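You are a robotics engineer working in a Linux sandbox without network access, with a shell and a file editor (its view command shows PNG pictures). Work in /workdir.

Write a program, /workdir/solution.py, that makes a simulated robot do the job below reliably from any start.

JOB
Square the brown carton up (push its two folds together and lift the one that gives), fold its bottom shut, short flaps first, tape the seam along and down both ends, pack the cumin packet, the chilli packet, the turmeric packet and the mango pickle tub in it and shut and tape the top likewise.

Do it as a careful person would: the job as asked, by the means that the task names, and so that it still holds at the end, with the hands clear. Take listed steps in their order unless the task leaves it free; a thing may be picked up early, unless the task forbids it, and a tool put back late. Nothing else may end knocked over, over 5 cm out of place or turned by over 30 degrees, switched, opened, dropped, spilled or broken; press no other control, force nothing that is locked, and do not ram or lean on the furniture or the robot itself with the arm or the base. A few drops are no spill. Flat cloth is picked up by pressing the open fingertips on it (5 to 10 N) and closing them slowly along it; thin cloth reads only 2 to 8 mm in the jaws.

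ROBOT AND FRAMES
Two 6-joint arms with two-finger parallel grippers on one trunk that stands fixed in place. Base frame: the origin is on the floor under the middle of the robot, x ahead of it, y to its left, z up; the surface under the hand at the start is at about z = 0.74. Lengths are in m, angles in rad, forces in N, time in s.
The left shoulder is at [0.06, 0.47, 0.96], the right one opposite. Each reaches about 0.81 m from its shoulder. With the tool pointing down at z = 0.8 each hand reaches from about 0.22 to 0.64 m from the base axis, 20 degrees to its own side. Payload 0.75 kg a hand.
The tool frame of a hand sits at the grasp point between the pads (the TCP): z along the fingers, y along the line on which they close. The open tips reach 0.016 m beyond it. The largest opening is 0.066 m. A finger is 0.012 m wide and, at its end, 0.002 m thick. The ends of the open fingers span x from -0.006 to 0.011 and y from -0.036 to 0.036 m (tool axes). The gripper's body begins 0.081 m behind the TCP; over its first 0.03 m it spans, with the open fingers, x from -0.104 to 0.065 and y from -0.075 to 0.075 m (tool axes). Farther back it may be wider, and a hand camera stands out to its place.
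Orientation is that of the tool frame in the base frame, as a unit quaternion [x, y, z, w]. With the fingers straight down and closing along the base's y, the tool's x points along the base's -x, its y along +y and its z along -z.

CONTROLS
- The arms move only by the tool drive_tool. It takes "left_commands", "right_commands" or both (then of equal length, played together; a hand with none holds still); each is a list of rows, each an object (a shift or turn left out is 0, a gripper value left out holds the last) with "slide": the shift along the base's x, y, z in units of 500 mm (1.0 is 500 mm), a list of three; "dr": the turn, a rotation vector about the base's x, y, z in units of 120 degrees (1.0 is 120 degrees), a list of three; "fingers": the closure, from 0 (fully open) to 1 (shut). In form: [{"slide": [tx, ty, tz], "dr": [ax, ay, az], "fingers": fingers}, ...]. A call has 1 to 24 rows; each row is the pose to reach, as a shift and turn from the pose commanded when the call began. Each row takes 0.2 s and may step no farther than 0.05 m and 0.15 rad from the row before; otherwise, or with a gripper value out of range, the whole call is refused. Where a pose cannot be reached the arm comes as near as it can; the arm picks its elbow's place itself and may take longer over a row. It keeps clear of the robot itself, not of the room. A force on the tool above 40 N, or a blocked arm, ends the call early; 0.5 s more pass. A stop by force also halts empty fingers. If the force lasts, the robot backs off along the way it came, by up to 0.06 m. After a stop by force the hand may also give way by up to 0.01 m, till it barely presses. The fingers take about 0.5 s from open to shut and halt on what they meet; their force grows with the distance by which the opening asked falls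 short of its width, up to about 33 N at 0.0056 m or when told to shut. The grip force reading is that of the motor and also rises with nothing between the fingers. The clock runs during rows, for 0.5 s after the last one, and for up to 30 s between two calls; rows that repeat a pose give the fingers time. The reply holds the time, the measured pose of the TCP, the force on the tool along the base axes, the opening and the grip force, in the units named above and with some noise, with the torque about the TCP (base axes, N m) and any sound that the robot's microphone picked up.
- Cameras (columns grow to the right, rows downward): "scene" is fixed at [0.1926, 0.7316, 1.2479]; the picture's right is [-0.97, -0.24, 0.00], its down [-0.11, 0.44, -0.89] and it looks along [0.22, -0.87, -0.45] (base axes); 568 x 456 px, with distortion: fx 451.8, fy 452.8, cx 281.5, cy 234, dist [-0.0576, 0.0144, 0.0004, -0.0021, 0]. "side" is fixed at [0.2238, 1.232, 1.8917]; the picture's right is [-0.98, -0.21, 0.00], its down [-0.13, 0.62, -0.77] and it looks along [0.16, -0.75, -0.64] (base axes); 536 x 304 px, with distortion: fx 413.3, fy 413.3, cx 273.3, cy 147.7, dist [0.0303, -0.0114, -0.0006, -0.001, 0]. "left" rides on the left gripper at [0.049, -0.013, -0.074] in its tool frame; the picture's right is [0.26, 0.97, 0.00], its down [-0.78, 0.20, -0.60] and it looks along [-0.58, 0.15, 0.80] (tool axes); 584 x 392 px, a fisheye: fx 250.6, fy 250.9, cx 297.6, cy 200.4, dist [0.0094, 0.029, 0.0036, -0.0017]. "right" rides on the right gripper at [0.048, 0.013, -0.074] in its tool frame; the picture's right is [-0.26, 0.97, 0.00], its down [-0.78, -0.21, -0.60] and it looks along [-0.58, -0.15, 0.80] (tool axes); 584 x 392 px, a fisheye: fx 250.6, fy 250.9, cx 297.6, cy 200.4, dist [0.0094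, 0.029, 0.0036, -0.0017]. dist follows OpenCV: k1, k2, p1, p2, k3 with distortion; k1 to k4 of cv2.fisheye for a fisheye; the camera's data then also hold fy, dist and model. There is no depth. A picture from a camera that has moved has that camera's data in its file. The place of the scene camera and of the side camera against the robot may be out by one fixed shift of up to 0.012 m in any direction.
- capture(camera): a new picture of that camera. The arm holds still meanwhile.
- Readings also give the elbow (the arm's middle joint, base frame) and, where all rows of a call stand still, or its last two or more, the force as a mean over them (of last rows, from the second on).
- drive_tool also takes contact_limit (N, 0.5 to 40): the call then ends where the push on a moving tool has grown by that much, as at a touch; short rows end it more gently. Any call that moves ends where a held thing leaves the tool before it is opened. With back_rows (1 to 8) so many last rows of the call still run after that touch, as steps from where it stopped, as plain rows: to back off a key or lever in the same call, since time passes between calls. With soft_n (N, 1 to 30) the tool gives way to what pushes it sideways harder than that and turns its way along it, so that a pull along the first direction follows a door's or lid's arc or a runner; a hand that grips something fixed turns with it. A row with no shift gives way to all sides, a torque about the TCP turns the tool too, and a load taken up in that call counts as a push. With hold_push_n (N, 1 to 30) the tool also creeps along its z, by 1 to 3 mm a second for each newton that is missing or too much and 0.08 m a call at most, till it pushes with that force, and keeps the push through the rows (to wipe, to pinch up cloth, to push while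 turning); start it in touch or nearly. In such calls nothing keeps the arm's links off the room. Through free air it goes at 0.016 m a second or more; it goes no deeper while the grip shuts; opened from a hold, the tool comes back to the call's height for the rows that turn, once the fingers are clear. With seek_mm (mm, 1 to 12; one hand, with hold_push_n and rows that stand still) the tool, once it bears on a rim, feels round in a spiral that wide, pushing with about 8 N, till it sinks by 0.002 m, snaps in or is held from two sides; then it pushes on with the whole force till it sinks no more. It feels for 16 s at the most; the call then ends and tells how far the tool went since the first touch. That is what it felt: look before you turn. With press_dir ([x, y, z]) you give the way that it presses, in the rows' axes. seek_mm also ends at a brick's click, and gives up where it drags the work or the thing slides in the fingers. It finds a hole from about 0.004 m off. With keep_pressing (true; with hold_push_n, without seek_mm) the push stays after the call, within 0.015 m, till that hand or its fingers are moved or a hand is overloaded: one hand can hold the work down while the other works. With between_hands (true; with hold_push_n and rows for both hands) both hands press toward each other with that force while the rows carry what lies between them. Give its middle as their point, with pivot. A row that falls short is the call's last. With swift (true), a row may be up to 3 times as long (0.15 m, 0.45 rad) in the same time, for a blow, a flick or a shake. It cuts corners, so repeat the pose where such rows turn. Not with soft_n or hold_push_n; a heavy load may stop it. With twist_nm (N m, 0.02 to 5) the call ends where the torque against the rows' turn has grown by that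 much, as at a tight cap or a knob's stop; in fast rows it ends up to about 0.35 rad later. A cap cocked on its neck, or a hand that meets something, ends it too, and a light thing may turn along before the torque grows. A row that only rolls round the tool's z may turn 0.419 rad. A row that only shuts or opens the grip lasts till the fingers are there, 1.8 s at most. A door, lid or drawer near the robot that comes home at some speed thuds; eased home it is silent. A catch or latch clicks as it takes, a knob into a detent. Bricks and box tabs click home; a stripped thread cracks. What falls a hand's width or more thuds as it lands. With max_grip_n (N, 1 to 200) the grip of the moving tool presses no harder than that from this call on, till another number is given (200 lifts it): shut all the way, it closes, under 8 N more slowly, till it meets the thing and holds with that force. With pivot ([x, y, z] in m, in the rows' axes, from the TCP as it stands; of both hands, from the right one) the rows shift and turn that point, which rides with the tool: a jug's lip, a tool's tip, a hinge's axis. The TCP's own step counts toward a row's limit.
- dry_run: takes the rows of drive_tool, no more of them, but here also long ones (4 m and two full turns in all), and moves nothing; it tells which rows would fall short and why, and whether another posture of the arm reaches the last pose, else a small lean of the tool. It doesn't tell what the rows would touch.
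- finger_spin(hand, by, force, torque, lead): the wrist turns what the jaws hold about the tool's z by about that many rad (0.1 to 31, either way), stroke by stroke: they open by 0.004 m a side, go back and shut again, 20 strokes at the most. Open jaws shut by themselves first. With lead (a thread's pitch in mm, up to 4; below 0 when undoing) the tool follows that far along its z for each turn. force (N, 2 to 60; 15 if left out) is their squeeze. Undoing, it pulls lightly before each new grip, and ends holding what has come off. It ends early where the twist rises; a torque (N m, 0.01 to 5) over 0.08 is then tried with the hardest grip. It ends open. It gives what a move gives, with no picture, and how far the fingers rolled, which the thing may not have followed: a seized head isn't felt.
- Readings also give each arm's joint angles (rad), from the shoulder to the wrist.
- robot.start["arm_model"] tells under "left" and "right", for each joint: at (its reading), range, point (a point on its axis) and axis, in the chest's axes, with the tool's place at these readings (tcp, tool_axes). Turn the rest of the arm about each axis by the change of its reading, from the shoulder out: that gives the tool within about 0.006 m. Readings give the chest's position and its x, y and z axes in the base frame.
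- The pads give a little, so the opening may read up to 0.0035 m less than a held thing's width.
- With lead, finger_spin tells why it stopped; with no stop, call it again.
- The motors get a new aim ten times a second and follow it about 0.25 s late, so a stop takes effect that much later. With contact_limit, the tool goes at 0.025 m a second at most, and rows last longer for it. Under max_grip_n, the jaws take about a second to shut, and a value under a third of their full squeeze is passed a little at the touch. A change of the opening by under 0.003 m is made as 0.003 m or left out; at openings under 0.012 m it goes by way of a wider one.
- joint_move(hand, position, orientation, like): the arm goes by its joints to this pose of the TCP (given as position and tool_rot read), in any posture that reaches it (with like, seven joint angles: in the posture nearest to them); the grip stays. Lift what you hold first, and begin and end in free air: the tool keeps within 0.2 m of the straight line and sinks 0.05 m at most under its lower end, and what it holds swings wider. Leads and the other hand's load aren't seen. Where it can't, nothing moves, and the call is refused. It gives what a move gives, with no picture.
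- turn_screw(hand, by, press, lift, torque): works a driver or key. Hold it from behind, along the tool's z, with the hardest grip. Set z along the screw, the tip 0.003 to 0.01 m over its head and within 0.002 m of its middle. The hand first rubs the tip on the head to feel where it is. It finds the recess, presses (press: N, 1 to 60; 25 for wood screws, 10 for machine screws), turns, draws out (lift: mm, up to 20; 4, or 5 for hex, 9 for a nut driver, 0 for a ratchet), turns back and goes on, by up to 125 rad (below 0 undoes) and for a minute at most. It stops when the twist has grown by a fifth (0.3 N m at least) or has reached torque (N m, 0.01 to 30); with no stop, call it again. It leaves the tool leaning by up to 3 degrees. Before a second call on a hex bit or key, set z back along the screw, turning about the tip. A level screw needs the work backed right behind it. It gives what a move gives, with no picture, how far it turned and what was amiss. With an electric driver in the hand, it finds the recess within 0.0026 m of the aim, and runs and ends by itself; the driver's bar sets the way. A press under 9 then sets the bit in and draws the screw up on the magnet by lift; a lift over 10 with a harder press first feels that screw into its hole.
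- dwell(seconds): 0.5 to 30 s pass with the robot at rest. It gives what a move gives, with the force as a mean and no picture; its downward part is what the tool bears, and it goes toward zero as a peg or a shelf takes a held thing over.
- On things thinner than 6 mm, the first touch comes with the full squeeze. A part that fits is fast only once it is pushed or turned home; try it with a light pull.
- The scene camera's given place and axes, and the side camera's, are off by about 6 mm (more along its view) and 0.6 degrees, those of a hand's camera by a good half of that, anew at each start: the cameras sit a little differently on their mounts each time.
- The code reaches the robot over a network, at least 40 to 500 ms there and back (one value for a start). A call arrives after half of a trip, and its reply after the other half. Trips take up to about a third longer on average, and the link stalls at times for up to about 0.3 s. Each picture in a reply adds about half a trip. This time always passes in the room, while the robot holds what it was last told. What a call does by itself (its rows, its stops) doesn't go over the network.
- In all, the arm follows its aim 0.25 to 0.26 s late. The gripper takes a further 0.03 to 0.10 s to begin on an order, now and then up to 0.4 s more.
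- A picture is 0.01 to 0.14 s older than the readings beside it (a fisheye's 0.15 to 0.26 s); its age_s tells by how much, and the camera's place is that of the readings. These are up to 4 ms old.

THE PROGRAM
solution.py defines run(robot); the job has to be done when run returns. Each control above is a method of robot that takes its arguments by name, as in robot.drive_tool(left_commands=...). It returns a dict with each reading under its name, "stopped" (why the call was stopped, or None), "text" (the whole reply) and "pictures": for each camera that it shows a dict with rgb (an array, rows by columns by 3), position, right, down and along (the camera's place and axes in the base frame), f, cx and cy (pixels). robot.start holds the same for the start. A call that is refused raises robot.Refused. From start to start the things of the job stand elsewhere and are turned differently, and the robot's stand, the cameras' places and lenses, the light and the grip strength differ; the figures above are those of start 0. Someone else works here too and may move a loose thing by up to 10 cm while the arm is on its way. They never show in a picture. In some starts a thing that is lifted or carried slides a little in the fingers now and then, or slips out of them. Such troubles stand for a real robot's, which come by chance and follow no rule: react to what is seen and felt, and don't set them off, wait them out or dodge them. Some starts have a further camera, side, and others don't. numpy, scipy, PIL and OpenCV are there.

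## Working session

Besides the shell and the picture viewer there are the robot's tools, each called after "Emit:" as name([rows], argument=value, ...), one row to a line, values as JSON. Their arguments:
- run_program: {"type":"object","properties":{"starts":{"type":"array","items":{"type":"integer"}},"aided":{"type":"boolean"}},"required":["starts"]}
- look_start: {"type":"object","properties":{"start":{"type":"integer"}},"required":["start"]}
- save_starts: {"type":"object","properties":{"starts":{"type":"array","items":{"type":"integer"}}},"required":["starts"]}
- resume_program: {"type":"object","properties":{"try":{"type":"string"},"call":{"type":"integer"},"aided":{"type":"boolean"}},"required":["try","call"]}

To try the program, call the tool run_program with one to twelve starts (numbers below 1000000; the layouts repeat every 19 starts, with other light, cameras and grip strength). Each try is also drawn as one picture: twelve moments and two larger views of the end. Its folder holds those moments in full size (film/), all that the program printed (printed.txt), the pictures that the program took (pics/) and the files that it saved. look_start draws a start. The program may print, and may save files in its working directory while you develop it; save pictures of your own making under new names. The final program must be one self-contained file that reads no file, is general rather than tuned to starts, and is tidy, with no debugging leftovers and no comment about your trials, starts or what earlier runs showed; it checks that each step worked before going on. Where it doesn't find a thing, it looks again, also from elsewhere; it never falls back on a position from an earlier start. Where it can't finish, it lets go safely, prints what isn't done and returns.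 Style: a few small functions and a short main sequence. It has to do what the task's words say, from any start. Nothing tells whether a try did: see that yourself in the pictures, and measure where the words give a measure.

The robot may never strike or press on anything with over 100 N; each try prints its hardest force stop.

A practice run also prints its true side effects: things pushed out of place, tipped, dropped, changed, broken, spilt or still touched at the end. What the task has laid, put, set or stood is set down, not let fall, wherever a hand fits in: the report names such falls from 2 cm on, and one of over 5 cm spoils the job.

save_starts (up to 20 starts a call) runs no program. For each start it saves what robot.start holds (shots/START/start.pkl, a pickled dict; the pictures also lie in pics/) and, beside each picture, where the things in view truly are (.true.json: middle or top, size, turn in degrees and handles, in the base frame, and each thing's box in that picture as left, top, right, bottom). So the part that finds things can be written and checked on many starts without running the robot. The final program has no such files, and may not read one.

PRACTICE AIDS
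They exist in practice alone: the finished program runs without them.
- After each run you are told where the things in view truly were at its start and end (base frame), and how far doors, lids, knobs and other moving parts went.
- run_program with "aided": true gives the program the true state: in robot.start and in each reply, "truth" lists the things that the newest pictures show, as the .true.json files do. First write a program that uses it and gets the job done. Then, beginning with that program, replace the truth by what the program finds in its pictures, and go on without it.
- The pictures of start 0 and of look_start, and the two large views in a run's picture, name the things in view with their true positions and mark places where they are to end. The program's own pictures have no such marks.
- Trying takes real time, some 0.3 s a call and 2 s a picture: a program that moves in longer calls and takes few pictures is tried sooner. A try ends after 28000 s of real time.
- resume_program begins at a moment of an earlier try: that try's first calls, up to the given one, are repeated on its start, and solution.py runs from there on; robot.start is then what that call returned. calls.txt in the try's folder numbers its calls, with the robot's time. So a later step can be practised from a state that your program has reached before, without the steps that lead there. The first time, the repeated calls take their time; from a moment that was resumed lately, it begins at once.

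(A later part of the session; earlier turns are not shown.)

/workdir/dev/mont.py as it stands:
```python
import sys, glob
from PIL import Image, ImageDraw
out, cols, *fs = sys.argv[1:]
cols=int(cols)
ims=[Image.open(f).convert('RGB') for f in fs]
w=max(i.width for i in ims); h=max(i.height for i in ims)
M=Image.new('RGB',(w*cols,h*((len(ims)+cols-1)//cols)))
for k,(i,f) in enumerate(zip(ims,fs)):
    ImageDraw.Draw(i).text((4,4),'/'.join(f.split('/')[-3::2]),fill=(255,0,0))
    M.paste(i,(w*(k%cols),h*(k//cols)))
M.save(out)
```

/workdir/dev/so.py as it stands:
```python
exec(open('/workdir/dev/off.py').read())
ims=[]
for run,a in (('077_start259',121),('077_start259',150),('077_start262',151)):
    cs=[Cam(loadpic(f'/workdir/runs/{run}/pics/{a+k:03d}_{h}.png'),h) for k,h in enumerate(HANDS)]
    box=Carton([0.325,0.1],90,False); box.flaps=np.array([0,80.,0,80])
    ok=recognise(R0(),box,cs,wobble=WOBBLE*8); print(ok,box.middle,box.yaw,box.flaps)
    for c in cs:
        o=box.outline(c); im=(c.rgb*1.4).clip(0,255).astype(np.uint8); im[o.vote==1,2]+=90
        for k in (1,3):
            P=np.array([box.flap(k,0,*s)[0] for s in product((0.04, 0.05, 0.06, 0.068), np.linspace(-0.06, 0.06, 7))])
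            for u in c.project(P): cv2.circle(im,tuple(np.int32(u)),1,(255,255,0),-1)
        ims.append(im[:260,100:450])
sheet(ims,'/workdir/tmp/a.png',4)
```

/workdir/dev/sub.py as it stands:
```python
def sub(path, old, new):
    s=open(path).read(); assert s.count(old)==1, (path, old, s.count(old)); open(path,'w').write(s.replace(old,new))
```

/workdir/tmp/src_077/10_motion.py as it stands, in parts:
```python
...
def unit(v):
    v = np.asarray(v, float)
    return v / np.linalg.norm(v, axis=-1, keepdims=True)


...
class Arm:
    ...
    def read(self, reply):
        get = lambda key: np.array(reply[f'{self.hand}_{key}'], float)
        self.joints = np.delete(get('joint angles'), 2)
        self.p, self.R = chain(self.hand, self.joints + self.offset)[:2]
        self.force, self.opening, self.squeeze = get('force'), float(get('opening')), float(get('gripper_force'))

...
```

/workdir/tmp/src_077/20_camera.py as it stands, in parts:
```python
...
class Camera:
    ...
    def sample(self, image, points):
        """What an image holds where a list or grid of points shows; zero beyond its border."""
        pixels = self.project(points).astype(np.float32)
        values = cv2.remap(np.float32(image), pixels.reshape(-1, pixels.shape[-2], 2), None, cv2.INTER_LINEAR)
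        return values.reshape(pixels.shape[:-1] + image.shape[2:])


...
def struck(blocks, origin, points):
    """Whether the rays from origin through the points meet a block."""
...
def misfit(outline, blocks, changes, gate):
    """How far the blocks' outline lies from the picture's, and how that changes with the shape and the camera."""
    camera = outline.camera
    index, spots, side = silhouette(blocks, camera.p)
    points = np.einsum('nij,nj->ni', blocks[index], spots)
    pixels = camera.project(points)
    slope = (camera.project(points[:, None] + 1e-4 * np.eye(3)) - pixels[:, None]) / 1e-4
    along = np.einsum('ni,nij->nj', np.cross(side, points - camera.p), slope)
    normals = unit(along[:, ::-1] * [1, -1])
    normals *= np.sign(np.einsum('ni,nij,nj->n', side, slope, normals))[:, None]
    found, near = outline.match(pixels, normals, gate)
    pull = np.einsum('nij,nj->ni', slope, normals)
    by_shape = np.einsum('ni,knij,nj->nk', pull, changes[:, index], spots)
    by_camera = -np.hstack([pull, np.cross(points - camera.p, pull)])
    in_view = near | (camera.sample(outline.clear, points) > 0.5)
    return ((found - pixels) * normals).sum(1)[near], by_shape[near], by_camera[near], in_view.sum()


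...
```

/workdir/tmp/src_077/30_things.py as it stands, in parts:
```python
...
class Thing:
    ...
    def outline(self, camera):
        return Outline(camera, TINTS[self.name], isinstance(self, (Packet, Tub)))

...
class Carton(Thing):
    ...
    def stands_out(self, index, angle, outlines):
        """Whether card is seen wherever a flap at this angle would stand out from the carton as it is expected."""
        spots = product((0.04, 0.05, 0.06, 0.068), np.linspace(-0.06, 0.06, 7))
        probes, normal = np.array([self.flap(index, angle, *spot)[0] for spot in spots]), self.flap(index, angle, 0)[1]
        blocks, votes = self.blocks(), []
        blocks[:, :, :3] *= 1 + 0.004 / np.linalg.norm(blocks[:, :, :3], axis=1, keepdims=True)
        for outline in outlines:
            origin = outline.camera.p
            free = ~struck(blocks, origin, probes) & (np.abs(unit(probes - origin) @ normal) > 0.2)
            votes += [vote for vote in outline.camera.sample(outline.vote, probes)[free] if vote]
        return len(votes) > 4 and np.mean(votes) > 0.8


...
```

View /workdir/tmp/m.png

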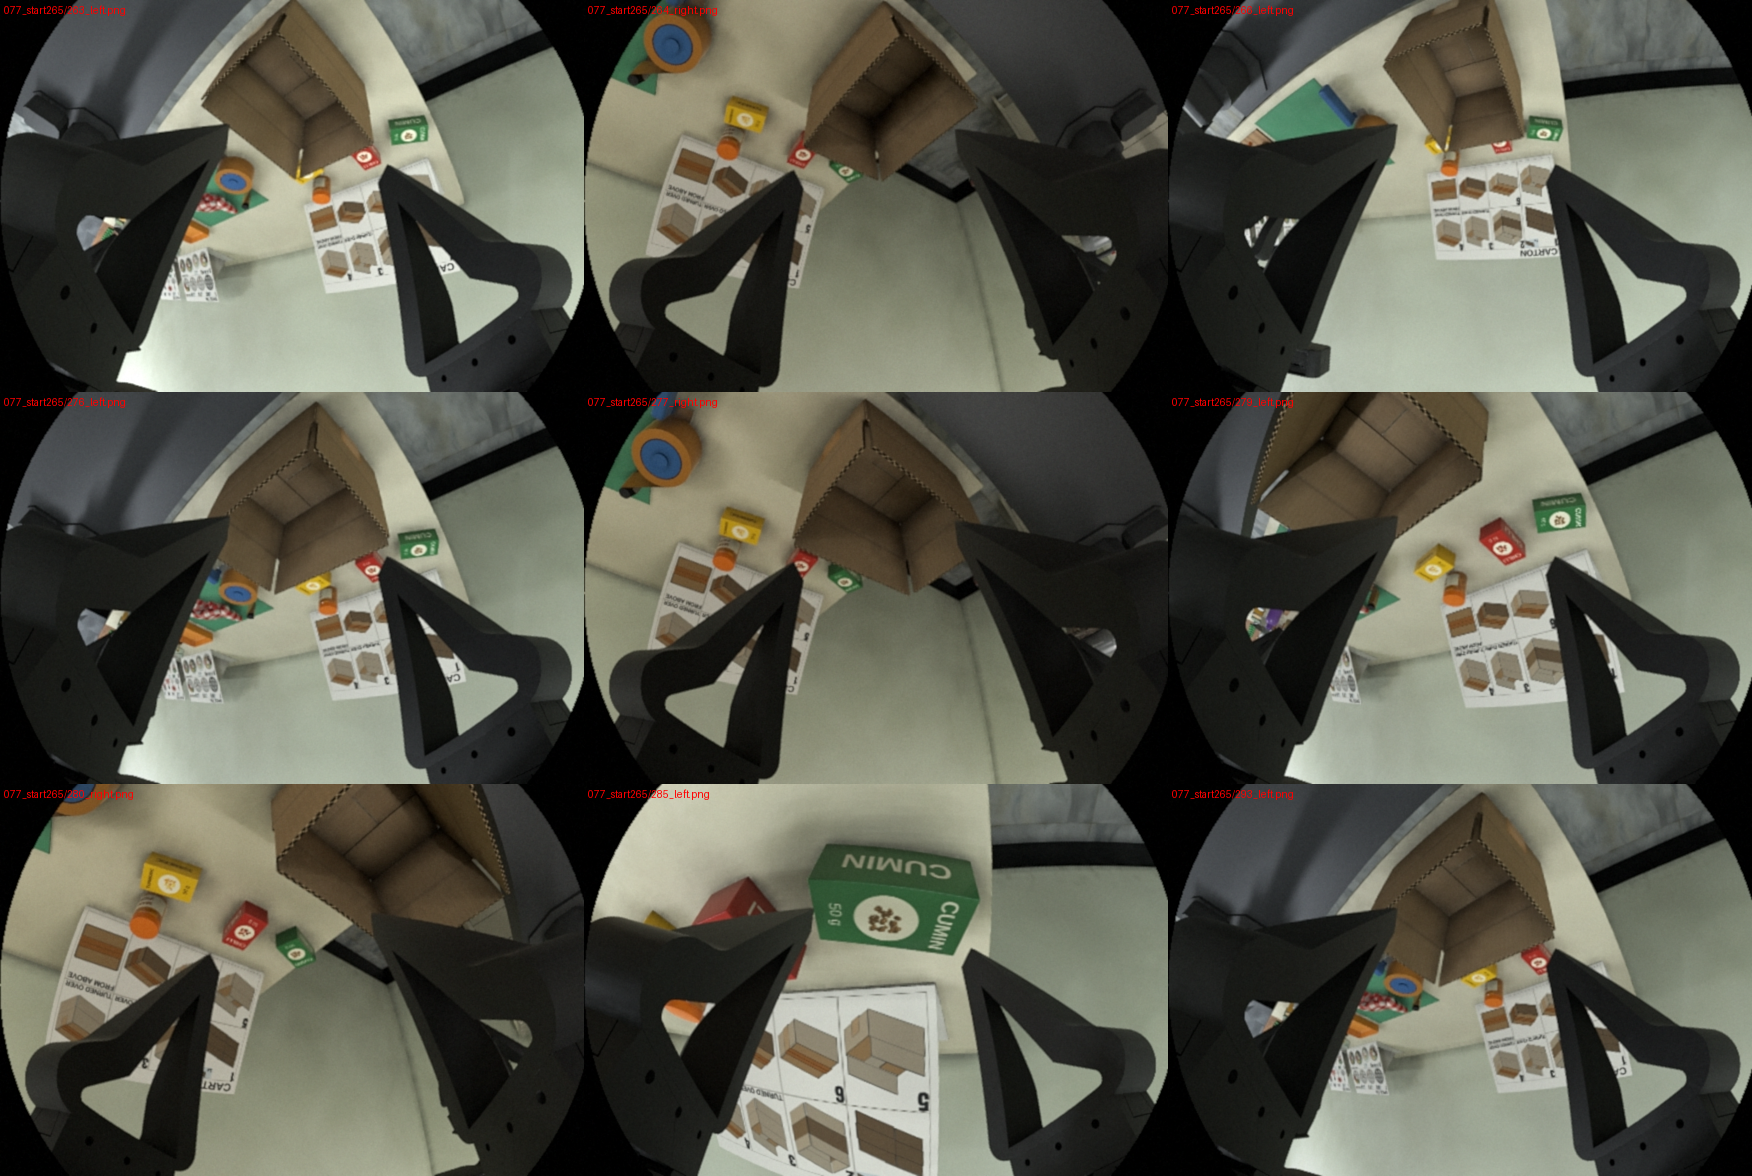

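```bash
cd /workdir; sed -n '170,200p' runs/077_start270/calls.txt | tr '\n' ';'; ls runs/077_start270/film; python3 dev/mont.py tmp/m.png 3 runs/077_start270/pics/{173_right,185_left,191_left,199_left,200_right,203_right}.png; cat src/60_taping.py
```

```text
170 321.2 s capture;171 324.4 s drive_tool;172 324.5 s capture;173 324.8 s capture;174 326.5 s drive_tool;175 327.9 s drive_tool;176 329.4 s drive_tool;00_0s.png
01_20s.png
02_44s.png
03_61s.png
04_83s.png
05_100s.png
06_124s.png
07_149s.png
08_191s.png
09_229s.png
10_290s.png
11_330s.png
# ---------------------------------------------------------------- the tape gun

# In the gun's own axes as it lies: x from the handle to the nose, z up.
GRIP, BALANCE = np.array([-0.045, -0.017, -0.007]), np.array([0.03, -0.005, -0.005])
ROLLER, NOSE = np.array([0.141, -0.051, 0]), np.array([0.15, -0.051, -0.029])
HOLD = frame(turn(Y, -38) @ -Z, -Y)
TAPE = np.array([*disc(0.036, 0.008, 0.0535, (-0.024, 0.024)), block([0.107, -0.0115, 0], turn(Z, -62), (0.101, 0.001, 0.048))])
ROLLER_RADIUS, GUN_WEIGHT = 0.0115, 4.2
END = LENGTH / 2 + CARD + ROLLER_RADIUS

# The roller's place from the middle of the seam, the gun's lean, the roller's push, and the hand's roll against that push.
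Step = namedtuple('Step', 'along up lean forward down wind across', defaults=[0.0] * 4)


def tipped(gun, angle, back=0.0, yaw=0.0, up=0.0):
    """The hand on the handle of the gun, which is raised by an angle on its nose; the nose lies so far back from its place."""
    G = turn(Z, yaw) @ gun.axes @ turn(Y, angle)
    return gun.at(NOSE[0] - back, NOSE[1] + yaw * 0.0005, up) + G @ (gun.grip - NOSE), G @ gun.hold


def take_gun(rig, gun):
    """Raises the gun on its nose before it is lifted, so that it hangs from the fingers and doesn't turn in them."""
    gun.grip, gun.hold, middle = GRIP, HOLD, gun.middle
    rig.travel(None, [tipped(gun, 0, up=0.22)], fingers=dict(right=0))
    rig.go('right', tipped(gun, 0, up=0.08))
    if not recognise(rig, gun, [rig.look('right')], 1.1, wobble=WOBBLE / 100) or np.linalg.norm(gun.middle - middle) > 0.03:
        raise Stopped('the tape gun is not where it was')
    rig.go('right', tipped(gun, 0, up=0.04))
    rig.go('right', tipped(gun, 0), step=0.015)
    rig.go('right', fingers=1, free=False, max_grip_n=200)
    if not 0.012 < rig.arm['right'].opening < 0.03:
        raise Stopped('the tape gun was missed')
    rising = (10, 0.003), (25, 0.018), (40, 0.047), (55, 0.087, -6)
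    rig.go('right', *[(*tipped(gun, *step), Z * 3) for step in rising], free=False)
    rig.arm['right'].carry(GUN_WEIGHT, HOLD.T @ (BALANCE - GRIP), HOLD.T @ (ROLLER - GRIP))
    rig.go('right', tipped(gun, 66, 0.115, -30), tipped(gun, 76, 0.145, -55, 0.006), tipped(gun, 80, 0.16, -68, 0.11))


def put_gun(rig, gun, rest):
    """Lays the gun as rest lies: stands it on its nose and draws the handle back and down, as a steep gun jams if pushed."""
    gun.moved(rest.middle, rest.yaw)
    rig.go('right', tipped(gun, 80, 0.15, -68, 0.11), tipped(gun, 76, 0.12, -55, 0.018))
    rig.go('right', tipped(gun, 72, 0.113, -48, 0.002), free=False, step=0.008)
    rig.arm['right'].carry(GUN_WEIGHT / 2)
    sinking = (60, 0.116, -25), (42, 0.116, -4), (28, 0.06), (15, 0.015), (5, 0.002), (0,)
    rig.go('right', *[tipped(gun, *step) for step in sinking], free=False, step=0.015)
    rig.arm['right'].carry()
    rig.go('right', fingers=0, free=False)
    rig.go('right', tipped(gun, 0, up=0.04), tipped(gun, 0, up=0.22), free=False)


def sight_gun(rig, gun):
    """Finds in the left camera how far the gun has turned and slid in the fingers; tells whether it is seen to sit well."""
    def seat(droop, ahead, above):
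        return GRIP + [ahead, 0, above], turn(Y, -droop) @ HOLD

    def tape(values):
        grip, hold = seat(*values)
        return placed(TAPE, arm.p - arm.R @ hold.T @ grip, arm.R @ hold.T)

    arm, outlines = rig.arm['right'], [Outline(rig.look('left'), TINTS['tape'])]
    for guesses in (product((0, 7, 14, -7), [0], [0]), product((0, 10, -10), (0, -0.025, -0.05), (0, 0.02))):
        values, share = max((fit(rig, tape, guess, [5, 0.008, 0.004], outlines) for guess in guesses), key=lambda found: found[1])
        if share > 0.6:
            gun.grip, gun.hold = seat(*values)
            return abs(values[1]) < 0.022 and abs(values[2]) < 0.017
    return False


# ---------------------------------------------------------------- taping

def roll(rig, box, gun, *way, free=False, **options):
    """Takes the roller through steps and gives where it is read to be; allows for its sideways drift."""
    def pose(along, up, lean, forward, down, wind, across):
        G = box.axes @ turn(Y, -lean) @ np.column_stack([-Z, X, -Y])
        drift = (along + 0.08) * (0.075 if box.upright else 0.03) - abs(wind) * 0.0006
        roller = origin + box.axes @ [along, across - drift, up]
        return roller + G @ (gun.grip - ROLLER), G @ gun.hold @ turn(Z, wind), box.axes @ [forward, 0, -down]

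    arm, origin = rig.arm['right'], box.at(z=0.003 + ROLLER_RADIUS)
    rig.go('right', *[pose(*Step(*step)) for step in way], free=free, **options)
    return (arm.p + arm.R @ gun.hold.T @ (ROLLER - gun.grip) - origin) @ box.axes


def unwound(rig):
    """How often the tape was heard to unwind since it last snapped."""
    return rig.heard.split('snap')[-1].count('rip')


def winding(arm):
    """How far the hand is rolled at a wall: a weak grip bears the roller's push only once the handle has pried it open."""
    return np.clip(1.45 * (29.5 - arm.squeeze), 0, 14)


def tape_far_wall(rig, box, gun):
    """Rolls up the far wall till the tape is heard to unwind."""
    steer = partial(roll, rig, box, gun)
    for wind in winding(rig.arm['right']) + np.array([0, 4]):
        steer(Step(END + 0.02, 0.04, 0, across=-0.12))
        steer((END + 0.02, 0.025, 0), free=True)
        if not sight_gun(rig, gun):
            raise Stopped('the tape gun does not sit well in the hand')
        steer((END + 0.022, -0.02, -8), (END + 0.022, -0.074, -8), (END + 0.018, -0.068, -8), free=True)
        steer((END + 0.012, -0.064, -8), free=True)
        rig.heard = ''
        steer(Step(END - 0.003, -0.058, -8, forward=wind / 6 - 6.5, down=-3, wind=0.8 * wind),
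              Step(END - 0.003, -0.02, -8, forward=wind / 6 - 7.5, down=-3, wind=1.2 * wind), step=0.004)
        if unwound(rig) > 1:
            return
        steer((END + 0.02, -0.02, -8), (END + 0.02, 0.025, 0))
    raise Stopped('the tape did not take')


def tape_far_edge(rig, box, gun):
    """Rolls on up till the roller comes over the edge, and onto the seam."""
    steer = partial(roll, rig, box, gun)
    steer(Step(END - 0.005, -0.01, -8, forward=-4, down=-3), step=0.004)
    for up in np.arange(0, 0.022, 0.004):
        if steer(Step(END - 0.018, up, -6, forward=-2, down=-2), step=0.005)[0] < END - 0.025:
            break
    way = (END - 0.03, up, -5), Step(END - 0.032, -0.002, -4, down=8), Step(END - 0.075, -0.002, 3, down=10)
    if steer(*way, step=0.008)[0] > END - 0.055:
        raise Stopped('the roller did not get over the far edge')
    if 'snap' in rig.heard:
        raise Stopped('the tape tore at the far edge')
    sight_gun(rig, gun)


def tape_along(rig, box, gun):
    """Rolls along the seam to the near edge, leaning the gun ever more."""
    roll(rig, box, gun, Step(0.11 - END, -0.002, 10, down=10), Step(0.06 - END, -0.002, 25, down=8),
         Step(0.025 - END, 0, 52, down=6), Step(0.006 - END, 0, 57, down=5), step=0.008, spin=0.06)


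def tape_near_wall(rig, box, gun):
    """Presses close under the edge and rolls down; a gun that pries the fingers apart is pushed more gently."""
    steer, arm, wall = partial(roll, rig, box, gun), rig.arm['right'], 0.002 - END
    for out in -END - np.array([0.005, 0.012, 0.019]):
        low = -0.04 - steer(Step(out, -0.006, 59, down=2), (out, -0.02, 62), step=0.005)[2]
        seated, wind = arm.opening, winding(arm)
        steer((out, low, 64), Step(wall, low - 0.004, 66, forward=3.5 - wind / 5, wind=-wind / 3), step=0.004)
        pried = (arm.opening - seated) / 0.0025 + wind / 50
        push, wind = np.clip(6.3 - 3.2 * pried, 4, 6), wind * np.clip(1.35 - 0.8 * pried, 0.6, 1.2)
        steer(Step(wall, low - 0.009 + wind / 3000, 67, forward=push - 1, wind=-0.9 * wind), step=0.004, spin=0.04)
        if steer(Step(wall, -0.058, 67, forward=push + 0.5, wind=-wind), step=0.004)[2] < wind / 400 - 0.04:
            return
    raise Stopped('the roller did not get over the near edge')


def cut_tape(rig, box, gun):
    """Tips the blade onto the tape and lifts the gun off."""
    roll(rig, box, gun, Step(0.002 - END, -0.056, 42, forward=4), (-0.028 - END, -0.052, 40), step=0.008, spin=0.05)
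    roll(rig, box, gun, (-0.038 - END, 0.05, 32), step=0.02)


def stow_gun(rig, box, gun, rest):
    """Looks once more how the gun sits in the fingers, and lays it down as rest lies."""
    roll(rig, box, gun, Step(0, 0.09, 10, across=-0.12), Step(END, 0.08, 0, across=-0.1), Step(END, 0.07, 0, across=-0.03))
    rig.travel([over_seam(box, 0.07)], fingers=dict(left=0))
    sight_gun(rig, gun)
    roll(rig, box, gun, Step(0.08, 0.07, 0, across=-0.2))
    put_gun(rig, gun, rest)


def tape_seam(rig, box, gun, rest):
    """Tapes the seam and notes whether the strip is in one piece; lays the gun down, also if the taping was stopped."""
    locate(rig, gun)
    park(rig, 'left')
    take_gun(rig, gun)
    try:
        hold_seam(rig, box)
        tape_far_wall(rig, box, gun)
        tape_far_edge(rig, box, gun)
        hold_edge(rig, box)
        tape_along(rig, box, gun)
        tape_near_wall(rig, box, gun)
        box.taped = 'snap' not in rig.heard and unwound(rig) > 7
        cut_tape(rig, box, gun)
    except Failed:
        draw_back(rig, 'right', TABLE + box.rim + 0.25)
        raise
    finally:
        rig.go('left', (rig.arm['left'].p + box.axes @ [0, 0.02, 0.05], None), free=False)
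        if rig.arm['right'].opening > 0.012:
            stow_gun(rig, box, gun, rest)


def tape_shows(camera, image, box, along, up):
    """How much more an image holds on the carton's middle than on the bare card on both sides of it."""
    spots = [[box.at(along, y + d, up) for d in np.linspace(-0.008, 0.008, 9)] for y in (-0.052, 0, 0.052)]
    return np.median(camera.sample(image, spots), 1) @ [-0.5, 1, -0.5]


def seam_is_taped(rig, box):
    rig.travel([viewpoint('left', box.at(), 35 - box.yaw, 50)], fingers=dict(left=0))
    camera = rig.look('left')
    return sum(tape_shows(camera, camera.tint[..., 0], box, along, 0.004) > 0.3 for along in np.linspace(-0.09, 0.09, 7)) > 4


def ends_are_taped(rig, box):
    """On the walls the tape looks warmer than the card or, where it mirrors the table, brighter."""
    def shows(camera, along):
        image = camera.tint[..., 0] + np.log(camera.light + 4)
        return max(tape_shows(camera, image, box, along, up) for up in (-0.028, -0.036)) > 0.13

    wall = LENGTH / 2 + CARD
    rig.travel([viewpoint('left', box.at(-wall, 0, -0.02), 30 - box.yaw, 40, 0.2, aside=42)],
               [viewpoint('right', box.at(wall, 0, -0.02), 135 + box.yaw, 45, 0.18, aside=42)], fingers=dict(left=0, right=0))
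    return shows(rig.look('left'), -wall) and shows(rig.look('right'), wall)
```

View /workdir/tmp/m.png

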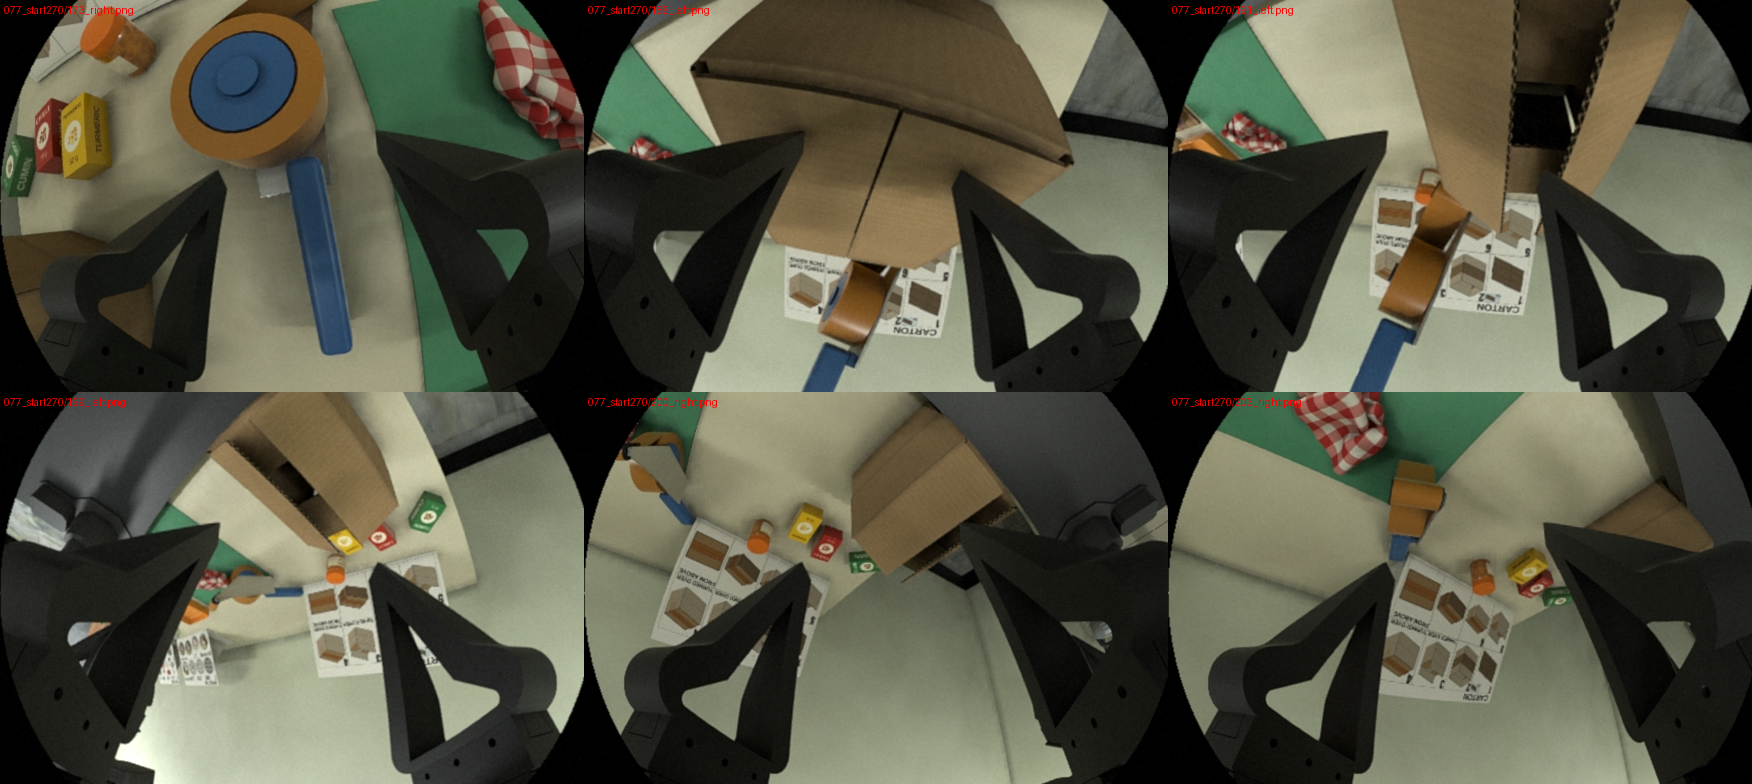

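```bash
cd /workdir; cat dev/sub.py; cat mk.sh; cat dev/x3.py; python3 - <<'E'
exec(open('/workdir/dev/sub.py').read())
sub('src/30_things.py','''        """Whether card is seen wherever a flap at this angle would stand out from the carton as it is expected."""''','''        """Whether bare card is seen wherever a flap at this angle would stand out from the carton as it is expected."""''')
sub('src/30_things.py','''            origin = outline.camera.p
            free = ~struck(blocks, origin, probes) & (np.abs(unit(probes - origin) @ normal) > 0.2)
            votes += [vote for vote in outline.camera.sample(outline.vote, probes)[free] if vote]
        return len(votes) > 4 and np.mean(votes) > 0.8
''','''            camera = outline.camera
            free = ~struck(blocks, camera.p, probes) & (np.abs(unit(probes - camera.p) @ normal) > 0.2)
            vote, warmth = camera.sample(outline.vote, probes)[free], camera.sample(camera.tint, probes)[free, 0]
            votes.extend(np.where((0.15 < warmth) & (warmth < 0.75), vote, -np.abs(vote)))
        return np.sum(np.greater(votes, 0)) > max(4, 0.4 * len(votes), 0.8 * np.count_nonzero(votes))
''')
E
python3 dev/so.py; grep -n "def truth" -A4 dev/off.py; ls shots | tr '\n' ' '
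```

```text
def sub(path, old, new):
    s=open(path).read(); assert s.count(old)==1, (path, old, s.count(old)); open(path,'w').write(s.replace(old,new))
#!/bin/bash
# mk.sh [-r RUN CALL]... files...
cd /workdir; RES="RESUMES = {}"
while [ "$1" = "-r" ]; do RES="$RES
$(python3 - "$2" "$3" <<'PY'
import sys,pickle,base64,glob
n=int(sys.argv[2]); L=pickle.load(open(f'runs/{sys.argv[1]}/log.pkl','rb'))
e=[e for e in L if e['n']<=n and 'state' in e][-1]; t=[x['o']['time_s'] for x in L if x['n']<=n and 'time_s' in x['o']][-1]
print(f"RESUMES[{t}] = ({n}, {base64.b64encode(pickle.dumps((e['state'],e['memo'],e['TRUTH'])))!r})")
PY
)"; shift 3; done
{ cat src/[0-8]*.py dev/dbg.py dev/aid.py "$@"; echo "$RES"; } > solution.py; python3 -m py_compile solution.py; date
_sight = sight_gun
def sight_gun(rig, gun):
    SC.clear(); ok = _sight(rig, gun); _state(rig); t = ''
    if TRUTH.get('blue tape gun', {}).get('n', -1) >= NCALL[0] - 1:
        d, a, b = true_seat(TRUTH, rig.arm['right']); tip = gun.hold.T @ (ROLLER - gun.grip) - (turn(Y, -d) @ HOLD).T @ (ROLLER - GRIP - [a, 0, b])
        t = f"true {ri([d, a * 1000, b * 1000])} roller err {ri(gun.hold @ tip * 1000)}"
    note('SIGHT', r3(max(SC), 2), 'seen', ri([np.degrees(rotvec(HOLD @ gun.hold.T)[1]), *(gun.grip - GRIP)[::2] * 1000]), t)
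    return ok
def trial(job): steps(job)
_ts = tape_shows; TS = []
def tape_shows(*a): o = _ts(*a); TS.append(o); return o
def _w(name):
    f = globals()[name]
    def g(*a): TS.clear(); o = f(*a); note('  contrast', r3(TS, 2)); return o
    globals()[name] = g
_w('seam_is_taped'); _w('ends_are_taped')
True [0.3215 0.0647 0.74  ] 88.60541483887488 [ 0. 80.  0. 80.]
True [0.3212 0.0655 0.74  ] 88.36815897841875 [ 0. 80.  0. 80.]
False [0.325 0.1   0.74 ] 90 [ 0. 80.  0. 80.]
90:def truth(s):
91-    T = {}
92-    for f in glob.glob(f'/workdir/shots/{s}/pics/*.true.json'): T.update({t['name'].replace('brown carton ', ''): t for t in json.load(open(f))['things']})
93-    return T
94-def flat_truth(T):
0 1 10 11 12 13 14 15 16 17 18 2 3 4 5 6 7 8 9 
```

```bash
cd /workdir; cat src/10_motion.py
```

```text
"""Squares a carton up, tapes its bottom, packs four goods in it and tapes its top, with two soft arms.

Things are found by fitting their shapes to the hand cameras' pictures. Each step is looked at afterwards and
repeated if it did not work. The main sequence is STEPS, at the end of the file.
"""
from collections import namedtuple
from contextlib import suppress
from copy import copy
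from functools import partial
from itertools import product

import cv2
import numpy as np
from scipy.linalg import block_diag
from scipy.spatial import cKDTree
from scipy.spatial.transform import Rotation

HANDS = ('left', 'right')
TABLE = 0.74
X, Y, Z = np.eye(3)


class Failed(Exception):
    """A step that could not be done."""


class Stopped(Failed):
    """A move that ended early: it was blocked, or the hand lost what it held."""


# ---------------------------------------------------------------- geometry

def unit(v):
    v = np.asarray(v, float)
    return v / np.linalg.norm(v, axis=-1, keepdims=True)


def turn(axis, degrees):
    return Rotation.from_rotvec(np.radians(degrees) * np.asarray(axis, float)).as_matrix()


def rotmat(v):
    return Rotation.from_rotvec(v).as_matrix()


def rotvec(R):
    return Rotation.from_matrix(R).as_rotvec()


def frame(z, y):
    """Tool axes with the fingers along z, closing along y."""
    z = unit(z)
    y = unit(y - z * np.dot(y, z))
    return np.column_stack([np.cross(y, z), y, z])


def wrap(angle):
    return (angle + np.pi) % (2 * np.pi) - np.pi


# ---------------------------------------------------------------- arm model

SIDE = {'left': -1.0, 'right': 1.0}
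UPPER, UPPER_BEND, FOREARM, HAND = 0.30585, 0.19595, 0.3, 0.1997
JOINT_LOW = np.array([-3.05, -1.81, 0.22, -3.05, -1.83, -3.05])
JOINT_HIGH = np.array([3.05, 1.22, 3.10, 3.05, 2.19, 3.05])
JOINT_STEP = np.array([0.08, 0.09, 0.1, 0.14, 0.13, 0.14])
JOINT_PLAY = np.array([0.0044, 0.012, 0.009, 0.003, 0.003, 0.005])
JOINT_SAG = np.array([0.0, 0.044, 0.023, 0.066, 0.054, 0.017])
JOINT_STIFFNESS = np.array([68.0, 220.0, 260.0, 120.0, 150.0, 40.0])

# The errors to be found for each hand: its camera's shift and turn on the mount, and the offsets of the joints.
BIAS = {'left': slice(0, 12), 'right': slice(12, 24)}
BIAS_SPREAD = np.repeat([0.003, 0.005, 0.02, 0.045] * 2, 3)


def shoulder(hand):
    return np.array([0.06, -0.47 * SIDE[hand], 0.96])


def about_z(a):
    c, s = np.cos(a), np.sin(a)
    return np.array([[c, -s, 0], [s, c, 0], [0, 0, 1.0]])


def about_y(a):
    c, s = np.cos(a), np.sin(a)
    return np.array([[c, 0, s], [0, 1.0, 0], [-s, 0, c]])


def chain(hand, q):
    """Tool pose, and the axis and a point of each joint."""
    s, base = SIDE[hand], shoulder(hand)
    waist = about_z(s * q[0])
    elbow = base + UPPER * (waist @ about_y(q[1] + UPPER_BEND))[:, 2]
    forearm = waist @ about_y(q[1] + q[2])
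    wrist = elbow + FOREARM * forearm[:, 2]
    rolled = forearm @ about_z(s * q[3])
    R = rolled @ about_y(q[4]) @ about_z(s * q[5])
    axes = np.array([s * Z, waist[:, 1], waist[:, 1], s * forearm[:, 2], rolled[:, 1], s * R[:, 2]])
    return wrist + HAND * R[:, 2], R, axes, np.array([base, base, elbow, wrist, wrist, wrist])


def joints_for(hand, p, R, like=None):
    """Joint angles for a tool pose (nearest to like), or None if it is too far."""
    s, w = SIDE[hand], p - HAND * R[:, 2] - shoulder(hand)
    heading, out = np.arctan2(w[1], w[0]), np.hypot(w[0], w[1])
    cosine = (w @ w - UPPER ** 2 - FOREARM ** 2) / (2 * UPPER * FOREARM)
    if abs(cosine) > 1:
        return None
    bend = np.arccos(cosine)
    lean = np.arctan2(out, w[2]) - np.arctan2(FOREARM * np.sin(bend), UPPER + FOREARM * cosine)
    M = (about_z(heading) @ about_y(lean + bend)).T @ R
    roll, spin = np.arctan2(M[1, 2], M[0, 2]), np.arctan2(M[2, 1], -M[2, 0])
    pitch = np.arccos(np.clip(M[2, 2], -1, 1))
    arm = [s * heading, lean - UPPER_BEND, bend + UPPER_BEND]
    q = np.array(arm + [s * roll, pitch, s * spin])
    like = np.array(arm + [0, 0.3, 0]) if like is None else like
    return min((q, other_wrist(q)), key=lambda q: np.abs(q - like).sum())


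def in_reach(hand, p, R):
    """The pose, drawn level toward the shoulder as far as the arm needs."""
    w = p - HAND * R[:, 2] - shoulder(hand)
    return p - unit(w * [1, 1, 0]) * max(0, np.hypot(*w[:2]) - np.sqrt(0.585 ** 2 - w[2] ** 2)), R


def other_wrist(q):
    return np.array([*q[:3], wrap(q[3] + np.pi), -q[4], wrap(q[5] + np.pi)])


def joint_margin(q):
    return -1.0 if q is None else np.minimum(q - JOINT_LOW, JOINT_HIGH - q).min()


def straightened(hand, a, b, count):
    """Postures from a to b in which the wrist's joints turn evenly and the tool keeps to a straight line."""
    path = np.linspace(a, b, count + 1)[1:]
    for q, wanted in zip(path, np.linspace(chain(hand, a)[0], chain(hand, b)[0], count + 1)[1:]):
        for _ in range(6):
            p, _, axes, points = chain(hand, q)
            J = np.cross(axes[:3], p - points[:3])
            q[:3] += np.linalg.solve(J @ J.T + 0.002 * np.eye(3), J @ (wanted - p))
            q[:] = np.clip(q, JOINT_LOW + [0, 0, 0.2, 0, 0, 0], JOINT_HIGH)
    return path


def sag(hand, q):
    """How far the joints give under the hand's weight."""
    _, R, axes, points = chain(hand, q)
    weight_at = points[3] + 0.1 * R[:, 2] - 0.012 * R[:, 0]
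    return JOINT_SAG * np.einsum('ij,ij->i', np.cross(weight_at - points, -Z), axes)


def give(hand, q, push, at):
    """How far the joints give when a point of the tool pushes with this force."""
    p, R, axes, points = chain(hand, q)
    return np.einsum('ij,ij->i', np.cross(p + R @ at - points, push), axes) / JOINT_STIFFNESS


class Arm:
    """Turns wanted tool poses into commands that allow for the joints' play and sag."""

    def __init__(self, hand, reply):
        self.hand, self.offset, self.shut = hand, np.zeros(6), False
        self.read(reply)
        self.play = np.zeros(6)
        self.carry()
        self.rest()

    def carry(self, weight=0.0, centre=0 * Z, tip=0 * Z):
        """Notes the weight in the hand, where it acts and with which point it pushes (tool axes)."""
        self.weight, self.centre, self.tip = weight, centre, tip

    def droop(self, q):
        return sag(self.hand, q) - give(self.hand, q, self.weight * Z, self.centre)

    def read(self, reply):
        get = lambda key: np.array(reply[f'{self.hand}_{key}'], float)
        self.joints = np.delete(get('joint angles'), 2)
        self.p, self.R = chain(self.hand, self.joints + self.offset)[:2]
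        self.force, self.opening, self.squeeze = get('force'), float(get('opening')), float(get('gripper_force'))

    def correct(self, offset):
        """Takes new errors of the joints' readings; the arm stays where it is."""
        self.q, self.offset = self.q + offset - self.offset, offset
        self.p, self.R = chain(self.hand, self.joints + offset)[:2]
        self.aim = (*self.pose_at(self.q)[:2], self.aim[2])

    def rest(self):
        """Takes the pose that is read as the wanted one."""
        self.shift, self.twist = np.zeros(3), np.eye(3)
        self.aim, self.q = (self.p, self.R, np.zeros(3)), self.joints + self.offset
        self.sent = chain(self.hand, self.joints - self.droop(self.q))[:2]

    def solve(self, p, R, like):
        q = joints_for(self.hand, p + self.shift, self.twist @ R, like)
        if q is None:
            raise Failed(f'the {self.hand} hand cannot reach {np.round(p, 3)}')
        return q

    def rows_to(self, p, R):
        """How many rows the joints need for a short step."""
        return int(np.clip(np.ceil((np.abs(self.solve(p, R, self.q) - self.q) / JOINT_STEP).max() / 1.5), 1, 8))

    def command(self, p, R, push):
        self.aim, q = (p, R, push), self.solve(p, R, self.q)
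        self.play = np.clip(self.play + 5 * (q - self.q), -JOINT_PLAY, JOINT_PLAY)
        self.q = q
        return chain(self.hand, q - self.offset + self.play - self.droop(q) + give(self.hand, q, push, self.tip))[:2]

    def posture(self, p, R, bend):
        """Joint angles for a pose, the wrist bent to the side that bend's sign gives."""
        q = self.solve(p, R, self.q)
        return other_wrist(q) if q[4] * bend < 0 else q

    def pose_at(self, q):
        p, R = chain(self.hand, q)[:2]
        return p - self.shift, self.twist.T @ R, np.zeros(3)

    def learn(self):
        """Takes what a move through free air fell short into the next commands."""
        self.shift = self.shift + self.aim[0] - self.p
        if np.linalg.norm(self.shift) > 0.023:
            self.shift, self.twist = np.zeros(3), np.eye(3)
            raise Stopped(f'something was in the way of the {self.hand} hand')
        self.twist = rotmat(np.clip(rotvec(self.aim[1] @ self.R.T @ self.twist), -0.12, 0.12))
        q = joints_for(self.hand, self.aim[0] + self.shift, self.twist @ self.aim[1], self.q)
        self.q = self.q if q is None else q


class Rig:
    """Both arms and the cameras."""

    def __init__(self, robot):
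        self.robot, self.reply, self.heard = robot, robot.start, ''
        self.arm = {hand: Arm(hand, robot.start) for hand in HANDS}
        self.whites = {hand: [] for hand in HANDS}
        self.bias, self.certainty = np.zeros(len(BIAS_SPREAD)), np.diag(BIAS_SPREAD ** -2.0)

    def calibrate(self, bias, certainty):
        self.bias, self.certainty = bias, certainty
        for hand, arm in self.arm.items():
            arm.correct(bias[BIAS[hand]][6:])

    def take(self, reply):
        self.reply = reply
        for arm in self.arm.values():
            arm.read(reply)

    def send(self, poses, fingers, options):
        rows = {}
        for hand, path in poses.items():
            p0, R0 = self.arm[hand].sent
            rows[f'{hand}_commands'] = [dict(slide=((p - p0) / 0.5).tolist(), dr=(rotvec(R @ R0.T) / np.radians(120)).tolist())
                                        for p, R in path]
            if hand in fingers:
                closures = np.atleast_1d(fingers[hand])
                self.arm[hand].shut = closures[-1] == 1
                for row, closure in zip(rows[f'{hand}_commands'], np.linspace(closures[0], closures[-1], len(path))):
                    row['fingers'] = float(closure)
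        self.take(self.robot.drive_tool(**rows, **options))
        self.heard += self.reply['text'].partition('heard:')[2].split('\n')[0]
        for hand, path in poses.items():
            self.arm[hand].sent = path[-1]

    def follow(self, paths, fingers={}, free=True, **options):
        """Plays equally long lists of close poses; free tells that they end in free air."""
        poses = {hand: [] for hand in paths}
        for k in range(len(next(iter(paths.values())))):
            count = max(self.arm[hand].rows_to(*path[k][:2]) for hand, path in paths.items())
            for hand, path in paths.items():
                poses[hand] += [self.arm[hand].command(*pose) for pose in between(self.arm[hand].aim, path[k], count)]
        poses = subdivide(poses, {hand: self.arm[hand].sent for hand in poses})
        for k in range(0, len(next(iter(poses.values()))), 24):
            self.send({hand: path[k:k + 24] for hand, path in poses.items()}, fingers, options)
            if self.reply['stopped']:
                for hand in poses:
                    self.arm[hand].rest()
                raise Stopped(self.reply['stopped'])
        for hand in paths if free else ():
            self.arm[hand].learn()

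    def move(self, left=None, right=None, fingers={}, step=0.035, spin=0.11, **options):
        """Straight moves through poses (position, axes[, push]); None keeps the last; two hands go in step."""
        ways = {hand: way for hand, way in zip(HANDS, (left, right)) if way}
        last = {hand: self.arm[hand].aim for hand in ways}
        paths = {hand: [] for hand in ways}
        for k in range(max(map(len, ways.values()))):
            goal = {hand: [old if new is None else np.asarray(new, float)
                           for old, new in zip(last[hand], (*way[min(k, len(way) - 1)], np.zeros(3)))]
                    for hand, way in ways.items()}
            count = max(steps_between(last[hand], goal[hand], step, spin) for hand in ways)
            for hand in ways:
                paths[hand] += between(last[hand], goal[hand], count)
            last = goal
        self.follow(paths, fingers, **options)

    def travel(self, left=None, right=None, fingers={}, **options):
        """Like move, but the wrist's joints turn evenly: for changes of posture in free air."""
        ways = {hand: way for hand, way in zip(HANDS, (left, right)) if way}
        last = {hand: self.arm[hand].q for hand in ways}
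        paths = {hand: [] for hand in ways}
        for k in range(max(map(len, ways.values()))):
            goal = {hand: self.arm[hand].posture(*way[min(k, len(way) - 1)][:2], last[hand][4]) for hand, way in ways.items()}
            count = max(1, *(int(np.ceil((np.abs(goal[hand] - last[hand]) / JOINT_STEP).max())) for hand in ways))
            for hand in ways:
                paths[hand] += [self.arm[hand].pose_at(q) for q in straightened(hand, last[hand], goal[hand], count)]
            last = goal
        self.follow(paths, fingers, **options)

    def go(self, hand, *way, fingers=None, **options):
        self.move(**{hand: way or [(None, None)]}, fingers={} if fingers is None else {hand: fingers}, **options)

    def look(self, hand):
        picture = self.robot.capture(camera=hand)['pictures'][hand]
        return Camera(picture, hand, self.arm[hand].joints, self.bias, self.whites[hand])


def steps_between(a, b, step, spin):
    far = max(np.linalg.norm(b[0] - a[0]) / step, np.linalg.norm(rotvec(b[1] @ a[1].T)) / spin,
              *(np.linalg.norm(new - old) / 5 for old, new in zip(a[2:], b[2:])))
    return max(1, int(np.ceil(far - 1e-6)))


def between(a, b, count):
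    v = rotvec(b[1] @ a[1].T)
    return [(a[0] + (b[0] - a[0]) * t, rotmat(v * t) @ a[1], *(old + (new - old) * t for old, new in zip(a[2:], b[2:])))
            for t in np.arange(1, count + 1) / count]


def subdivide(paths, last):
    """Splits the rows that are longer than the controller takes."""
    out = {hand: [] for hand in paths}
    for k in range(len(next(iter(paths.values())))):
        count = max(steps_between(last[hand], path[k], 0.049, 0.147) for hand, path in paths.items())
        for hand, path in paths.items():
            out[hand] += between(last[hand], path[k], count)
        last = {hand: path[k] for hand, path in paths.items()}
    return out


def leaning(toward, degrees):
    """Tool axes with the fingers pointing down and so many degrees toward a level direction, the hand camera behind."""
    side = np.cross(Z, toward)
    return turn(side, -degrees) @ frame(-Z, side)


def tip_at(point, R):
    """The pose with the middle of the fingertips at a point."""
    return np.asarray(point) - R @ [0.0025, 0, 0.016], R


def touching(point, R, normal, opening=0.0):
    """The pose in which the fingertips just touch a plane at a point."""
    return tip_at(point + normal * (np.abs(normal @ R[:, :2]) @ [0.0075, opening / 2 + 0.003]), R)


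def both(pose, *steps):
    """The ways of the two hands through pose(hand, *step)."""
    return [[pose(hand, *step) for step in steps] for hand in HANDS]


def park(rig, *hands):
    ways = {hand: [([0.30, -SIDE[hand] * 0.30, 1.04], leaning(X, 0))] for hand in hands}
    rig.travel(**ways, fingers=dict.fromkeys(hands, 0))


def draw_back(rig, hand, height):
    """Draws a hand back along its fingers and lifts it to a height at least."""
    arm = rig.arm[hand]
    back = arm.p - arm.R[:, 2] * 0.04
    rig.go(hand, (back, arm.R), in_reach(hand, np.maximum(back, [-1, -1, height]), arm.R), free=False, step=0.02)


def withdraw(rig):
    """Eases both hands, lets go of what they hold and takes them clear."""
    fingers = {hand: 0 for hand, arm in rig.arm.items() if arm.opening > 0.001}
    with suppress(Failed):
        rig.move(*[[(arm.p, None)] for arm in rig.arm.values()], fingers, free=False, max_grip_n=200)
    for hand, arm in rig.arm.items():
        arm.carry()
        with suppress(Failed):
            draw_back(rig, hand, 1.02)
        arm.rest()
```

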